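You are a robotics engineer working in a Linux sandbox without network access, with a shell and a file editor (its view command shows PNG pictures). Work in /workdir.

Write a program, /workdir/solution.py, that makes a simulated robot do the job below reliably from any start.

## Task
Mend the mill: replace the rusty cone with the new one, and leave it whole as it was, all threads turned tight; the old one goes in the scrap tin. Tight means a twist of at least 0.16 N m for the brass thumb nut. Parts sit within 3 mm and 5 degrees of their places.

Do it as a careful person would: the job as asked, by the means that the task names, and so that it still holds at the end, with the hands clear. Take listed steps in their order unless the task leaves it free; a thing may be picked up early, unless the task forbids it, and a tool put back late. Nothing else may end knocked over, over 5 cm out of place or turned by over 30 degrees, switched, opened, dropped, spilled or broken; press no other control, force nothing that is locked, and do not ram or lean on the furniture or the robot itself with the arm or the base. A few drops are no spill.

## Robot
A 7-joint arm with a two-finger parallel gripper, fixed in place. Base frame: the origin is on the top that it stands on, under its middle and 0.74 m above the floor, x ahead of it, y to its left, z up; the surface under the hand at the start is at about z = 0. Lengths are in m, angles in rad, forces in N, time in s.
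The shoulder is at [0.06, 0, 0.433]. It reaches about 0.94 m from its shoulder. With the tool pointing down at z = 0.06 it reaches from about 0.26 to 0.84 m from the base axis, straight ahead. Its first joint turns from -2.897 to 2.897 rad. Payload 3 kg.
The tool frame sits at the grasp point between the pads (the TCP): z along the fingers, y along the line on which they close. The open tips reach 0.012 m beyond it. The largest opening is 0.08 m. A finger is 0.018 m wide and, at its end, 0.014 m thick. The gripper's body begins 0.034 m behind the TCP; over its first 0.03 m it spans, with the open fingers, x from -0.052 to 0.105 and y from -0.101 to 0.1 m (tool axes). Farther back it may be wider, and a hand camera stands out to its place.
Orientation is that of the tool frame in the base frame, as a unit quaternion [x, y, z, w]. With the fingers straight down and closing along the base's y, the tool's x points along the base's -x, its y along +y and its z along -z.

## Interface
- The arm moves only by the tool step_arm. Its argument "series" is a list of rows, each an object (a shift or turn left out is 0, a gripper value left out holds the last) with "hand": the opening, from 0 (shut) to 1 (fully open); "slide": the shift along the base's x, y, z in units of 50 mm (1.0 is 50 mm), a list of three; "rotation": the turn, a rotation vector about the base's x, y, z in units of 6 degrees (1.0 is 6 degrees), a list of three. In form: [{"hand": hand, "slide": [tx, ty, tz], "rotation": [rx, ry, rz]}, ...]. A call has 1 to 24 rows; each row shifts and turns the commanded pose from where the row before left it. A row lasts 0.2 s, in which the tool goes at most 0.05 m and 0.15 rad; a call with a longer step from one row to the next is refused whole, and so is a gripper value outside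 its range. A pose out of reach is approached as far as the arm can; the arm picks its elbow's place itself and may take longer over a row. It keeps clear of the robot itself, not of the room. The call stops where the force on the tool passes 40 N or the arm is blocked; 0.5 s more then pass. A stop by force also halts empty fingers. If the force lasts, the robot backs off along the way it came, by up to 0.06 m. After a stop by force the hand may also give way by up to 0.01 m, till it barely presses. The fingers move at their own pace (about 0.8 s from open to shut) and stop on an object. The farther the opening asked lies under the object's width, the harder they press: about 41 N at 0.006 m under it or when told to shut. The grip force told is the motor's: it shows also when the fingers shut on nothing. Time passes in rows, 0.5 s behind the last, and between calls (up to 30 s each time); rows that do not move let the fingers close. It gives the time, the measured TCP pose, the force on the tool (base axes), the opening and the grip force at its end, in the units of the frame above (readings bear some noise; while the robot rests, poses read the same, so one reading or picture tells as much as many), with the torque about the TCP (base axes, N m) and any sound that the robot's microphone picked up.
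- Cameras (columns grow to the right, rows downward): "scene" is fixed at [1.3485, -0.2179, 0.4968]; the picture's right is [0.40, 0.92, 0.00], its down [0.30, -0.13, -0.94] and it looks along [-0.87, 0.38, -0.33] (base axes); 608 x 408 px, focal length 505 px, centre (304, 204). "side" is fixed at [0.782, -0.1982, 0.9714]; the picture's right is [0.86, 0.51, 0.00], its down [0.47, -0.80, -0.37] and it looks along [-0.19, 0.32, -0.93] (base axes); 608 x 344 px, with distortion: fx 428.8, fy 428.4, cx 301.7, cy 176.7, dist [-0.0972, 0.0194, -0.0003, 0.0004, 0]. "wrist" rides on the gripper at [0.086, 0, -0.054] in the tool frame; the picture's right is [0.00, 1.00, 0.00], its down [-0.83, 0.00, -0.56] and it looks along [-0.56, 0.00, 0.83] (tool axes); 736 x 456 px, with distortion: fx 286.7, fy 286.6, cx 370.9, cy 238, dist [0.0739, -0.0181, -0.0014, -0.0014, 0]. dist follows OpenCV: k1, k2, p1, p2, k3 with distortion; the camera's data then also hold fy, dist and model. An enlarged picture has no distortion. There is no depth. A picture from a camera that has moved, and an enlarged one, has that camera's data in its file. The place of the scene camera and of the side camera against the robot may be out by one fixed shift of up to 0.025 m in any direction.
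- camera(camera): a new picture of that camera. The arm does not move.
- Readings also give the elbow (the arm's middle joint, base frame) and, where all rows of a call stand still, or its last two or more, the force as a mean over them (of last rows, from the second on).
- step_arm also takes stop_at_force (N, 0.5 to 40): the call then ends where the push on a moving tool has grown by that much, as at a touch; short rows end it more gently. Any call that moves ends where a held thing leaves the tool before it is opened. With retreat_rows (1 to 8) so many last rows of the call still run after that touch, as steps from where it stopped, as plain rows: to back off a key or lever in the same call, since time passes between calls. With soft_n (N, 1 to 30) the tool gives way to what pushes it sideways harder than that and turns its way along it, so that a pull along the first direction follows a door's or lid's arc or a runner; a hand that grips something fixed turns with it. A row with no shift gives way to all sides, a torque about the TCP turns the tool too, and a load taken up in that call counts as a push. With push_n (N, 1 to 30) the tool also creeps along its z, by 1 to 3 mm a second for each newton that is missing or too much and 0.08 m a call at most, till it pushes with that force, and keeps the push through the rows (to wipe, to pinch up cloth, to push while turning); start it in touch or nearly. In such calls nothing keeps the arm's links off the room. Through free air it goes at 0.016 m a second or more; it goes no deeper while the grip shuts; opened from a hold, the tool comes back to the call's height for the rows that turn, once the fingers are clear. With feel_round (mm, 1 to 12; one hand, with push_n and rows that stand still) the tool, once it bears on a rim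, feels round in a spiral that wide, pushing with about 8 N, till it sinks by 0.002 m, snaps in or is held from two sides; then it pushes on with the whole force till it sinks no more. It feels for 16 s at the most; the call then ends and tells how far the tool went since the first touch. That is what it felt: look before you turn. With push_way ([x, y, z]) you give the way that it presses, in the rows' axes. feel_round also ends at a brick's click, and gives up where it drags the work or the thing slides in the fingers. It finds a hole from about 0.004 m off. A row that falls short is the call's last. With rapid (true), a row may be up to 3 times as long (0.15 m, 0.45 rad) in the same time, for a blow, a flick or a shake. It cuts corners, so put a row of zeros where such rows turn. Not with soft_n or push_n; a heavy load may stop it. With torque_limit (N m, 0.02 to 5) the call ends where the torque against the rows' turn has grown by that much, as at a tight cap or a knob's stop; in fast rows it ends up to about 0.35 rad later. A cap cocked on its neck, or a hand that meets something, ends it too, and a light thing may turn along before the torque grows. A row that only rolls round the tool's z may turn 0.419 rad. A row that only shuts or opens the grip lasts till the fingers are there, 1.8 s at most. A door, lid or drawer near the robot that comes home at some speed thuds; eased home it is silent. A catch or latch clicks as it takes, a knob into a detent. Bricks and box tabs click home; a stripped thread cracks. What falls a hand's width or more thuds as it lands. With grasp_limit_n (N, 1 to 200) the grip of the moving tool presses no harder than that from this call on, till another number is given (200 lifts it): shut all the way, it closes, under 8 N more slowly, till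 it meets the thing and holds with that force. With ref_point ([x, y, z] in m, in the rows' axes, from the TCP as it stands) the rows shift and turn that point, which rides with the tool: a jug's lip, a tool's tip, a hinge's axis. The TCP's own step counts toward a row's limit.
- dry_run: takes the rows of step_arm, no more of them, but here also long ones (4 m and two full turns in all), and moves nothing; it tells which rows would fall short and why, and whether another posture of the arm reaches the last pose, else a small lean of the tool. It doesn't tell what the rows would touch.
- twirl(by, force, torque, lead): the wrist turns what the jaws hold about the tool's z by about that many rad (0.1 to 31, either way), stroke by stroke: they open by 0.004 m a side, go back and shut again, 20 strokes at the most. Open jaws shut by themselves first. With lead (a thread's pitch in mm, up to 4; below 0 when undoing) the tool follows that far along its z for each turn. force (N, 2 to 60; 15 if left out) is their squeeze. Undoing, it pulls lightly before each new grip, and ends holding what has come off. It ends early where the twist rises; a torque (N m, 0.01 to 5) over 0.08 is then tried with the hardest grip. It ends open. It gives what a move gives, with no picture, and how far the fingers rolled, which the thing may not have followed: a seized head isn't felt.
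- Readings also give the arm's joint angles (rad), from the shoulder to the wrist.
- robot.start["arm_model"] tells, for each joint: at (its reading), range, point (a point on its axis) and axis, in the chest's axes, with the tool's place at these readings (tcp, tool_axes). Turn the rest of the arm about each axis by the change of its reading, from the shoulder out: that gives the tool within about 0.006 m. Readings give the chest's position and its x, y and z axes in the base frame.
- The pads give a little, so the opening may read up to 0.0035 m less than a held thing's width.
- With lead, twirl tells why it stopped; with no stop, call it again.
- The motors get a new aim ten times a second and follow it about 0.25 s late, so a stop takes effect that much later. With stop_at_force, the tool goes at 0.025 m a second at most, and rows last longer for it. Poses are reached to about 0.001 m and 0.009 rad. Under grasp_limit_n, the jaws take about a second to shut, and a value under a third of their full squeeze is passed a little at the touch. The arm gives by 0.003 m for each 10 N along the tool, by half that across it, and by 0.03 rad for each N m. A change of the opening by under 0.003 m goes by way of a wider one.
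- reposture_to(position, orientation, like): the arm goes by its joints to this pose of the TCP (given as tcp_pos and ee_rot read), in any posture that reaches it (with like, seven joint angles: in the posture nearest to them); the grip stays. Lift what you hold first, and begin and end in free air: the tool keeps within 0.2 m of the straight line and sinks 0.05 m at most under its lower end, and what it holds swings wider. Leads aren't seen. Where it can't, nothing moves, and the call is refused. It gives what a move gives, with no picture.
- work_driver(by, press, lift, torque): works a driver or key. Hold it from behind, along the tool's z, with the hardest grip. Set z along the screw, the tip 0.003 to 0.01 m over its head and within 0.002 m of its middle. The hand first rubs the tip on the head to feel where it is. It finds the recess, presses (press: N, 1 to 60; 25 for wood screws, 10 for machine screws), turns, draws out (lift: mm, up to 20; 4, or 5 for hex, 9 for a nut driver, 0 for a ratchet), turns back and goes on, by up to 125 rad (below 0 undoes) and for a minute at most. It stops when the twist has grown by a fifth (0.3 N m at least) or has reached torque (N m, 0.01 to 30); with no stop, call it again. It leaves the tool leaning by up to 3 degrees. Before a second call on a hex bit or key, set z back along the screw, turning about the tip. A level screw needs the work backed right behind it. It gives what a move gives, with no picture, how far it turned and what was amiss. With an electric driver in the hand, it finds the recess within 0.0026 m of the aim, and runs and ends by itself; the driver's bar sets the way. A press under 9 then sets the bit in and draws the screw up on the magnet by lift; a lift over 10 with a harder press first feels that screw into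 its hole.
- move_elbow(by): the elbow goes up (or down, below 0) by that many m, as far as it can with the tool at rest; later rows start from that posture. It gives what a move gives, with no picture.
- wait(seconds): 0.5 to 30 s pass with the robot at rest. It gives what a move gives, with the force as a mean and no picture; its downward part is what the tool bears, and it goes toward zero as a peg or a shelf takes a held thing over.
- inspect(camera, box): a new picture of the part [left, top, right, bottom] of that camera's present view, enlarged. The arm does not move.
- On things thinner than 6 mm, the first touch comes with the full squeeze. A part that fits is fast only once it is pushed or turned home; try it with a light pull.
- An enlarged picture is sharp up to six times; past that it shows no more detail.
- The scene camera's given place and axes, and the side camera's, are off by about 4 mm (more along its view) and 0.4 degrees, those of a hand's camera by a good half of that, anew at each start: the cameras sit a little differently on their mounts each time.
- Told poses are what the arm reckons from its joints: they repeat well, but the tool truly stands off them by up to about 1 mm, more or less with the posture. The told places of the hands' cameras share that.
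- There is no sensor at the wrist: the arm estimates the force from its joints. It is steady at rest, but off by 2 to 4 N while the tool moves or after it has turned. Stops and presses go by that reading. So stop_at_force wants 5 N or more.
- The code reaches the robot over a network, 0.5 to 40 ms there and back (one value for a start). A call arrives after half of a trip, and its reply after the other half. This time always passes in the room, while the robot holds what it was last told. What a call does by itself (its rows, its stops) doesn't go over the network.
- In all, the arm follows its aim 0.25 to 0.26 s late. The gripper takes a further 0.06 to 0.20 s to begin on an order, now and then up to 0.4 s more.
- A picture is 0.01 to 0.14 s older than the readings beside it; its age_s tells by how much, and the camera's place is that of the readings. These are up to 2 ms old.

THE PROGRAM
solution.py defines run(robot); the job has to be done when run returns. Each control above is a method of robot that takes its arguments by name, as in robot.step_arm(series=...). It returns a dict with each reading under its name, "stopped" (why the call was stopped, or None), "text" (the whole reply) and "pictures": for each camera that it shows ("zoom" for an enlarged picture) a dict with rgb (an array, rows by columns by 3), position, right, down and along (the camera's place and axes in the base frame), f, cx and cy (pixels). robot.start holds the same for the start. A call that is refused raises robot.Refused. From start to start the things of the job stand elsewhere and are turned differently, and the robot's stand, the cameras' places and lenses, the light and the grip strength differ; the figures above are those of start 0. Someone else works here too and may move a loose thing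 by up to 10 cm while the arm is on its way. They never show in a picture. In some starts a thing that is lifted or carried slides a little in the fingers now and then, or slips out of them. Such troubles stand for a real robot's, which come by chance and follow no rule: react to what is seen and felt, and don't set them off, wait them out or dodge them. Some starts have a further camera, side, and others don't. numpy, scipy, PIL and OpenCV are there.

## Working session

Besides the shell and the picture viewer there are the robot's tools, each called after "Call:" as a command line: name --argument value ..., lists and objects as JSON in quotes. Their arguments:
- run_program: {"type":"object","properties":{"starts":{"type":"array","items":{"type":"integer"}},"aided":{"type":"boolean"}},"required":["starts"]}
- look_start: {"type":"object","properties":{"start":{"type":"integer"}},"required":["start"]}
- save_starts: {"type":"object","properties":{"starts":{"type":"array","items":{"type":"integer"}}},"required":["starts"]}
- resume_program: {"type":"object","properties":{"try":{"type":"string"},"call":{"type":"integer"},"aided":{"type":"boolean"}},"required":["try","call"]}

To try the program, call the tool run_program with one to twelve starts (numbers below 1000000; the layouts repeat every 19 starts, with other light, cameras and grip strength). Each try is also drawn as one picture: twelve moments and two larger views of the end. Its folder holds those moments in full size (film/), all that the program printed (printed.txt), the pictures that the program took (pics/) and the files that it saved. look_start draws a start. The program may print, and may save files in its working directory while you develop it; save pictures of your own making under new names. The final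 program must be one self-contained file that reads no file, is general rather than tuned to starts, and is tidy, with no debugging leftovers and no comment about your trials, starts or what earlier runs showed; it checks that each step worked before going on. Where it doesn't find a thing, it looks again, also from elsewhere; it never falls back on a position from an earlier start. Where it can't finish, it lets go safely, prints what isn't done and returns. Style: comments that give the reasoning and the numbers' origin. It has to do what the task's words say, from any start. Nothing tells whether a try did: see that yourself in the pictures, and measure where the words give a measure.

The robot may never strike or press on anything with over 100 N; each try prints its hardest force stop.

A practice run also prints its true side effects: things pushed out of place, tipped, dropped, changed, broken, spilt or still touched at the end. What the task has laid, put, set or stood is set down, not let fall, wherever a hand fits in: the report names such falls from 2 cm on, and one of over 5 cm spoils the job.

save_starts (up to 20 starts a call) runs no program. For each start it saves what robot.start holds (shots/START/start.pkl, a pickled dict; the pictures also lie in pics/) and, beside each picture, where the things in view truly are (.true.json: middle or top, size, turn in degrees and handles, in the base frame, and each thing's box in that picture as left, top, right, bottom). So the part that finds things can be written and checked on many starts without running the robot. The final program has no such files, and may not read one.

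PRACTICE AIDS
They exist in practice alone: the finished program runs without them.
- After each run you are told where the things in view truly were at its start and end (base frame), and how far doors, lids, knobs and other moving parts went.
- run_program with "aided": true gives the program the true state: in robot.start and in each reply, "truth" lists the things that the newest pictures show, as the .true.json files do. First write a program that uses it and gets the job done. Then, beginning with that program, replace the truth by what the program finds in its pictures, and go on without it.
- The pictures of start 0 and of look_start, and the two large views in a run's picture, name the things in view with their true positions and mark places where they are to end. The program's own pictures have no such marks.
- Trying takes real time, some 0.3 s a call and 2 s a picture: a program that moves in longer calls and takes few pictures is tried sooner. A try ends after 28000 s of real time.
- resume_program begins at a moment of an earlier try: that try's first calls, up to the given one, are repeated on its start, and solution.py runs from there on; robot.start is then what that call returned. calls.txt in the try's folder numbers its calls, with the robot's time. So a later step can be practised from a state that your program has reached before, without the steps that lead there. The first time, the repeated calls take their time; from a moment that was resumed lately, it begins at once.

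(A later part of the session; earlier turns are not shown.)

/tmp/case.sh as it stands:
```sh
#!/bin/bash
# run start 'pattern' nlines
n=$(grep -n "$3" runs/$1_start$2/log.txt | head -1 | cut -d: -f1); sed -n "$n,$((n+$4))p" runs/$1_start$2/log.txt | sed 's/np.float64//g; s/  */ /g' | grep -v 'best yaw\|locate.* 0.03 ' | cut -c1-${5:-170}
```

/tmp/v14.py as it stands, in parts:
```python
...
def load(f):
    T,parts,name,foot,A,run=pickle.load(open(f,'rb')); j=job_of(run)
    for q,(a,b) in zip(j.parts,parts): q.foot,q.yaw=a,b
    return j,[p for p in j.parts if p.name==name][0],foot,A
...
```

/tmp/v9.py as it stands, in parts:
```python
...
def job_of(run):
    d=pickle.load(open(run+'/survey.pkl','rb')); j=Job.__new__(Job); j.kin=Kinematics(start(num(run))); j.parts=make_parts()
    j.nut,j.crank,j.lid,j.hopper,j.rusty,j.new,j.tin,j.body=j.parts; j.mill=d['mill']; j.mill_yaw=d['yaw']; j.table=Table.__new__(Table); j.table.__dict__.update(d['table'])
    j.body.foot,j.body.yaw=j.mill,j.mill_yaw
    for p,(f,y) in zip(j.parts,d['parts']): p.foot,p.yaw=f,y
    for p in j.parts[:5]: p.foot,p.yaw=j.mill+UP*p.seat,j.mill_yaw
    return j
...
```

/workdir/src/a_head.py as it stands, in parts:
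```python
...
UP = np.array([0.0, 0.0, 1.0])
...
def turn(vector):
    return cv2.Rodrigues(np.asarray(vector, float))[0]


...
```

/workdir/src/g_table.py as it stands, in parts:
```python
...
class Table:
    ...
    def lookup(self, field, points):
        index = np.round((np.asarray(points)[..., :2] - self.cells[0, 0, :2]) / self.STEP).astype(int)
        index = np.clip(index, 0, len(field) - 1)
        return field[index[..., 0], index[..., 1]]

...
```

View /tmp/o.png

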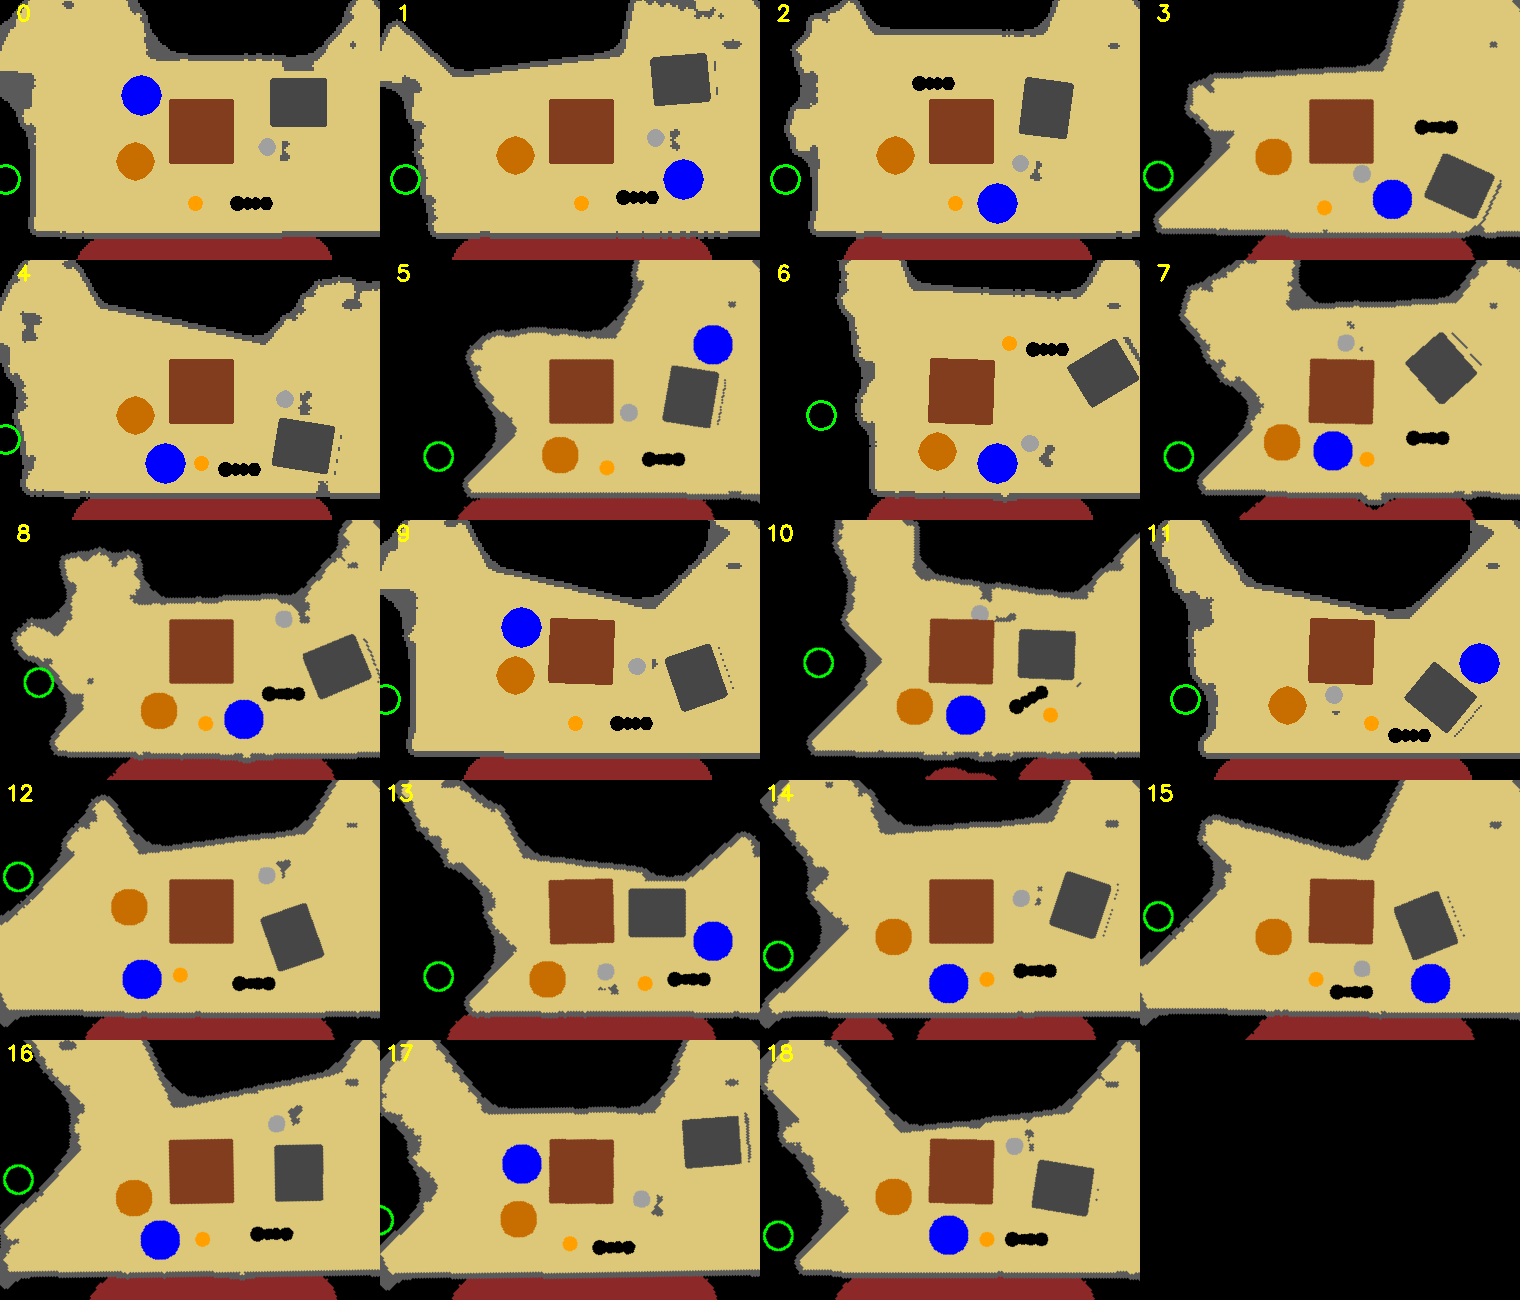

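```bash
cd /workdir && grep -n "least_gap" src/b_arm.py && grep -n "legs\[1:1\]\|TALL + 0.05" src/h_job.py && cat /tmp/v14.py && cat /tmp/v13.py
```

```text
68:        self.holding, self.least_gap = None, 0.0
109:        self.holding, self.least_gap = part, 0.01 if self.gap > 0.01 else 0.0005       # the bare spindle reads 7 mm
112:        if self.holding and (self.gap < self.least_gap or "left the tool" in (self.reply["stopped"] or "")):
60:            legs[1:1] = [(*self.within_reach(at(leg, 0))[:2], leg[2], 0.0) for leg in legs if abs(leg[3]) > 0.01]
99:            self.arm.line(at(self.arm.aim, TALL + 0.05), speed=0.05)
import sys; sys.path.insert(0,'/tmp')
from v9 import *
def load(f):
    T,parts,name,foot,A,run=pickle.load(open(f,'rb')); j=job_of(run)
    for q,(a,b) in zip(j.parts,parts): q.foot,q.yaw=a,b
    return j,[p for p in j.parts if p.name==name][0],foot,A
def why(j,hold,foot,yaw,solids):
    tcp=hold.tcp(foot,yaw); ps=[j.kin.posture(at(tcp,z),yaw,hold.lean) for z in (tcp[2],TALL)]
    if headroom(tcp[2],hold.lean)<0: return 'head'
    if ps[0] is None: return 'q0'
    if ps[1] is None: return 'q1'
    hand,fore=hand_balls(tcp,yaw,hold.lean,hold.opening),j.kin.forearm(ps[0])
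    if np.any(fore[0][:,2]<fore[1]+0.01): return 'foretable'
    for n,b in (('hand',hand),('fore',fore)):
        if j.table.clearance(*b,[],0.4)<0: return n+'-air'
        for p in j.others(hold.part):
            if j.table.clearance(*b,p.placed(),0.4)<0: return n+'-'+p.name
    return 'ok'
if __name__=='__main__':
  from collections import Counter
  for f in sys.argv[1:]:
    j,p,foot,A=load(f); C=Counter(); old=Job.judge
    def jj(self,hold,foot,yaw,solids): C[why(self,hold,foot,yaw,solids)]+=1; return old(self,hold,foot,yaw,solids)
    Job.judge=jj; R=j.rescues(p,foot,A); print(f,'rel',np.round((foot-j.mill)@turn(UP*j.body.yaw),3)[:2],dict(C),len(R)); C.clear()
    Job.judge=old; tried=[]
    for yaw,first,then in R:
        if len(tried)==8 or any(abs(then.lean-l)<deg(8) and abs(yaw-w)<0.1 for w,l in tried): continue
        tried.append((yaw,then.lean)); print('   ',np.round(np.degrees([yaw,first.lean,then.lean])),round(then.grip[2],3),bool(j.parking_place(then,yaw)))
    Job.judge=jj; s=next(j.shoves(p,foot+p.shape.points@A.T),None); Job.judge=old; print('    shove',s is not None,dict(C))
import sys; sys.path.insert(0,'/tmp')
from v9 import *
from collections import Counter
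POSES={'nut':[(0,90,0),(0,180,0)],'crank':[(90,0,0),(-90,0,0),(0,163,0),(0,0,0)],'lid':[(0,180,0),(0,0,0)],'hopper':[(0,66,0),(0,0,0)],'rusty cone':[(0,96.5,0)]}
def step(j,p,foot,A):
    p.foot,p.yaw=foot,yaw_of(A); pts=foot+p.shape.points@A.T
    if A[2,2]>0.996 and j.way_to_grip(Hold(p,p.grip.lean),foot,p.yaw,j.solids(p)) is not None: return 'P',foot,A
    tried=[]
    for yaw,first,then in j.rescues(p,foot,A):
        if len(tried)==8 or any(abs(then.lean-l)<deg(8) and abs(yaw-w)<0.1 for w,l in tried): continue
        tried.append((yaw,then.lean)); pl=j.parking_place(then,yaw if then.rights else j.wound(yaw+np.pi/2,foot))
        if pl:
            B=turn(UP*pl[1])@turn([0,then.lean-first.lean,0])@turn(-UP*yaw)@A; t=np.arccos(np.clip(B[2,2],-1,1))
            if then.lean==first.lean and t>p.shape.rights: return 'm',pl[0]+p.shape.resting(B),B
            ax=np.cross(B[:,2],UP); ax/=np.linalg.norm(ax)+1e-9
            if t<p.shape.rights: B=turn(ax*t)@B; return 'u',pl[0],B
            B=turn(ax*(t-np.pi/2))@B; return 's',pl[0]+p.shape.resting(B),B
    s=next(j.shoves(p,pts),None)
    if s is None: return 'X',foot,A
    d=s[0][-1]-s[0][0]; return '>',foot+d*(1-0.01/np.linalg.norm(d)),A
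def one(run):
    j=job_of(run); rng=np.random.default_rng(num(run)); out=[]
    for p in j.parts[:5]:
        for tilt in POSES[p.name]:
            while 1:
                A=turn(UP*rng.uniform(0,6.28))@turn(deg(np.array(tilt,float))); c=j.mill+rng.uniform(0.09,0.22)*heading(rng.uniform(0,6.28))
                foot=c+p.shape.resting(A); pts=foot+p.shape.points@A.T; p.foot=None
                if j.table.lookup(j.table.room,pts).min()>0 and j.table.clearance(pts,0,j.solids(p))>-0.002: break
            res=''
            while len(res)<7 and res[-1:] not in ('P','X'):
                r,foot,A=step(j,p,foot,A); res+=r
            if res[-1]!='P': pickle.dump((j.table.__dict__,[(q.foot,q.yaw) for q in j.parts],p.name,foot,A,run),open('/tmp/x_%s_%d_%d.pkl'%(p.name[:3],tilt[0]+tilt[1],num(run)%19),'wb'))
            out.append((p.name,tilt,res,num(run)%19,np.round(np.linalg.norm((c-j.kin.shoulder)[:2]),2),np.round(j.table.lookup(j.table.air,c),2),np.round(np.linalg.norm(c-j.mill),2)))
        if p is j.rusty: break
        p.foot=j.mill+UP*p.seat; h=Hold(p,p.grip.lean); S=j.solids(p,False)
        y=j.way_to_grip(h,p.foot,j.mill_yaw,S) if p is not j.nut else j.kin.bearing(j.mill)-ROLLS[2]
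        h.twist=p.twist=wrap(j.mill_yaw-y); p.foot=None; pl=j.parking_place(h,y); p.foot,p.yaw=pl[0],pl[1]+h.twist
    return out
if __name__=='__main__':
    from multiprocessing import Pool
    os.system('rm -f /tmp/x_*.pkl')
    R=sum(Pool(2).map(one,runs(),1),[])
    for k in dict.fromkeys(r[:2] for r in R):
        rs=[r for r in R if r[:2]==k]; print(k,dict(Counter(r[2] for r in rs if r[2][-1]=='P')),'|',' '.join('%s:L%d,r%.2f,air%.2f,m%.2f'%r[2:] for r in rs if r[2][-1]!='P'))
    print(np.mean([r[2][-1]=='P' for r in R]))
```

```bash
cd /workdir && grep -h "DROPTEST.* way fell" runs/0[34]*/log.txt | sed 's/np.float64//g; s/  */ /g' | python -c "
import sys,re,numpy as np,collections
C=collections.defaultdict(list)
for l in sys.stdin:
    m=re.match(r'DROPTEST (.*) way fell at \[(.*?)\] tilt (\d+)',l)
    if not m: continue
    v=np.array(m.group(2).split(),float); t=int(m.group(3)); d=np.linalg.norm(v[:2])
    k='floor' if v[2]<-0.1 else ('mill' if v[2]>0.07 else 'table')+(' up' if t<6 else ' t%d'%(round(t/15)*15))
    C[m.group(1)].append(k)
for n,k in C.items(): print(n,len(k),dict(collections.Counter(k)))
"; /tmp/case.sh 042 21 'DROPTEST hopper way fell' 60 170 | grep -v 'TRUE hopper lid' | awk '!/MOVED/ || ++n<8' | head -30
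```

```text
nut 22 {'mill up': 11, 'table t180': 1, 'table up': 5, 'floor': 1, 'table t60': 1, 'table t90': 2, 'mill t180': 1}
crank 20 {'table t165': 3, 'mill t15': 5, 'table t90': 5, 'mill up': 2, 'table up': 2, 'mill t0': 1, 'table t135': 1, 'mill t30': 1}
lid 13 {'table up': 7, 'table t180': 2, 'floor': 1, 'mill up': 3}
hopper 19 {'mill t15': 3, 'floor': 2, 'mill up': 5, 'table up': 3, 'mill t30': 1, 'table t60': 1, 'mill t60': 2, 'table t15': 1, 'table t180': 1}
rusty cone 9 {'table t90': 3, 'floor': 1, 'table up': 4, 'mill up': 1}
new cone 4 {'table up': 4}
DROPTEST hopper way fell at [-0.172 0.317 0.039] tilt 66 z [-0.014, 0.093]
SAY the hopper slipped out of the fingers
DROP [0.3782 0.0325 0.252 ] yaw 0.0 F [-0.3, 0.9, 0.6] gap 0.0119 q [ 0.3 0.1 -0.2 2.4 0.1 1.4 0. ] t 1237.0 
SAY looking for the hopper
 locate HOPPER_SHAPE 0.15 [(0.36), (0.25), (0.2)] in 24.1 s
 locate HOPPER_SHAPE 0.15 [(0.28), (0.25), (0.19)] in 24.5 s
 locate HOPPER_SHAPE 0.15 [(0.19), (0.17), (0.17)] in 10.2 s
 locate HOPPER_SHAPE 0.15 [(0.2), (0.2), (0.19)] in 9.3 s
 locate HOPPER_SHAPE 0.15 [(0.3), (0.29), (0.29)] in 21.3 s
 close look hopper [0.5001 0.1197 0.093 ] [(0.19), (0.19), (0.19)]
 pose hopper [0.5001 0.1197 0.093 ] tilt 0
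width [0.5018 0.0769 0.1406] yaw 0.0 F [-1.2, -0.2, 0.8] gap 0.0 q [ 0.3 0.7 -0.2 1.9 0.2 1.4 -0. ] t 1407.5 
pick hopper -> False t 1408.4 real 1312
 locate HOPPER_SHAPE 0.15 [(0.27), (0.26), (0.24)] in 16.3 s
 locate HOPPER_SHAPE 0.15 [(0.3), (0.21), (0.19)] in 13.5 s
 locate HOPPER_SHAPE 0.15 [(0.28), (0.25), (0.25)] in 12.7 s
 locate HOPPER_SHAPE 0.15 [(0.29), (0.28), (0.25)] in 24.2 s
 locate HOPPER_SHAPE 0.15 [(0.21), (0.17), (0.17)] in 12.4 s
 locate HOPPER_SHAPE 0.15 [(0.22), (0.22), (0.19)] in 11.6 s
 locate HOPPER_SHAPE 0.15 [(0.33), (0.32), (0.25)] in 10.1 s
 locate HOPPER_SHAPE 0.15 [(0.32), (0.31), (0.25)] in 14.6 s
 locate HOPPER_SHAPE 0.15 [(0.27), (0.25), (0.23)] in 10.1 s
 locate HOPPER_SHAPE 0.15 [(0.24), (0.22), (0.21)] in 8.5 s
DROPTEST hopper way FAIL Trouble('the hopper was not found in a pose in whi at [-0.172 0.317 0.039] tilt 66 z [-0.014, 0.093]
pick rusty cone -> True t 1674.4 real 1575
parking_place -> (array([0.5301, 0.2397, 0. ]), (0.0)) t 1674.4 real 1576
 # rusty cone HELD [-0.001 0.0007 0.0295] yaw 0 tilt 0 t 1677.5
 # rusty cone SLID [-0.0011 0.0001 0.0297] by [-0.0001 -0.0006 0.0002] yaw -11 tilt 48 t 1682.8 tcp [0.5306 0.2397 0.1456] gap 0.0182
 # rusty cone free [0.567 0.249 0.014] yaw -83 tilt 97 t 1683.7
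 # rusty cone MOVED [0.567 0.246 0.013] by [ 0. -0.003 -0.001] yaw -84 tilt 97 t 1685.2 tcp [0.5305 0.24 0.1444] gap 0.0382
```

```bash
cd /workdir && cat > /tmp/v19.py <<'E'
import sys; sys.path.insert(0,'/tmp')
from v14 import *
from collections import Counter
run='/workdir/runs/045_start81'; j=job_of(run); L=pickle.load(open(run+'/loc.pkl','rb'))
l=[l for l in L if l['reach']<0.1 and l['out'] and l['out'][0][0]>0.7][0]; _,foot,A=l['out'][0]; j.nut.foot=None
pickle.dump((j.table.__dict__,[(q.foot,q.yaw) for q in j.parts],'nut',foot,A,run),open('/tmp/y_81.pkl','wb'))
print(np.round((foot-j.mill)@turn(UP*j.mill_yaw),3), np.round(A[:,2]@turn(UP*j.mill_yaw),2), j.table.lookup(j.table.air,foot))
E
python /tmp/v19.py; python /tmp/v14.py /tmp/y_81.pkl; time python /tmp/v13.py | cut -c1-420
```

```text
[0.052 0.123 0.014] [-0.93  0.38  0.01] 0.011180339887498949
/tmp/y_81.pkl rel [0.052 0.123] {'head': 56, 'hand-air': 57, 'q0': 9} 0
    shove False {}
('nut', (0, 90, 0)) {'uP': 6, 'mmuP': 2, '>>uP': 1, 'muP': 5, '>mmuP': 1, '>>muP': 1} | X:L6,r0.27,air0.12,m0.12 X:L10,r0.20,air0.06,m0.17 X:L18,r0.38,air0.13,m0.11
('nut', (0, 180, 0)) {'smuP': 7, 'msmuP': 1, 'smmuP': 2, 'suP': 1, 'smmmmuP': 2, 'msuP': 1} | X:L0,r0.50,air0.09,m0.10 X:L1,r0.35,air0.18,m0.11 smmmmmm:L3,r0.60,air0.23,m0.18 X:L4,r0.65,air0.13,m0.15 X:L10,r0.42,air0.03,m0.14
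('crank', (90, 0, 0)) {'muP': 3, 'uP': 9, '>uP': 4, '>>uP': 1} | >X:L9,r0.63,air0.08,m0.13 X:L13,r0.42,air0.24,m0.15
('crank', (-90, 0, 0)) {'muP': 6, 'uP': 7, '>uP': 1, '>>uP': 1, 'mmuP': 1, '>muP': 1} | X:L10,r0.23,air0.08,m0.13 >X:L13,r0.27,air0.06,m0.15
('crank', (0, 163, 0)) {'suP': 12, '>suP': 4, 'smuP': 1} | X:L11,r0.32,air0.09,m0.13 >X:L13,r0.40,air0.21,m0.11
('crank', (0, 0, 0)) {'uP': 8, 'P': 8, '>>P': 1, '>uP': 1} | X:L11,r0.37,air0.22,m0.10
('lid', (0, 180, 0)) {'uP': 16, 'suP': 2} | X:L10,r0.22,air0.07,m0.14
('lid', (0, 0, 0)) {'uP': 6, 'P': 10, '>uP': 1} | X:L10,r0.25,air0.10,m0.13 X:L13,r0.25,air0.07,m0.16
('hopper', (0, 66, 0)) {'uP': 9, '>uP': 4} | >X:L8,r0.56,air0.08,m0.15 X:L10,r0.24,air0.09,m0.12 >X:L11,r0.22,air0.14,m0.19 >>>>>>>:L12,r0.33,air0.21,m0.19 >>>>>>>:L15,r0.32,air0.19,m0.14 >>>>>>>:L16,r0.35,air0.08,m0.21
('hopper', (0, 0, 0)) {'P': 18, 'uP': 1} | 
('rusty cone', (0, 96.5, 0)) {'uP': 8, '>muP': 1, 'muP': 1, '>uP': 1, '>>muP': 1} | >>>>>>>:L1,r0.44,air0.06,m0.12 >X:L2,r0.33,air0.24,m0.15 >>>>X:L3,r0.38,air0.07,m0.15 >>>>>>>:L7,r0.61,air0.03,m0.20 >X:L9,r0.38,air0.23,m0.15 X:L11,r0.29,air0.15,m0.11 >>>>>>>:L18,r0.59,air0.23,m0.19
0.8516746411483254
real	5m20.676s
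user	10m24.785s
sys	0m1.774s
```

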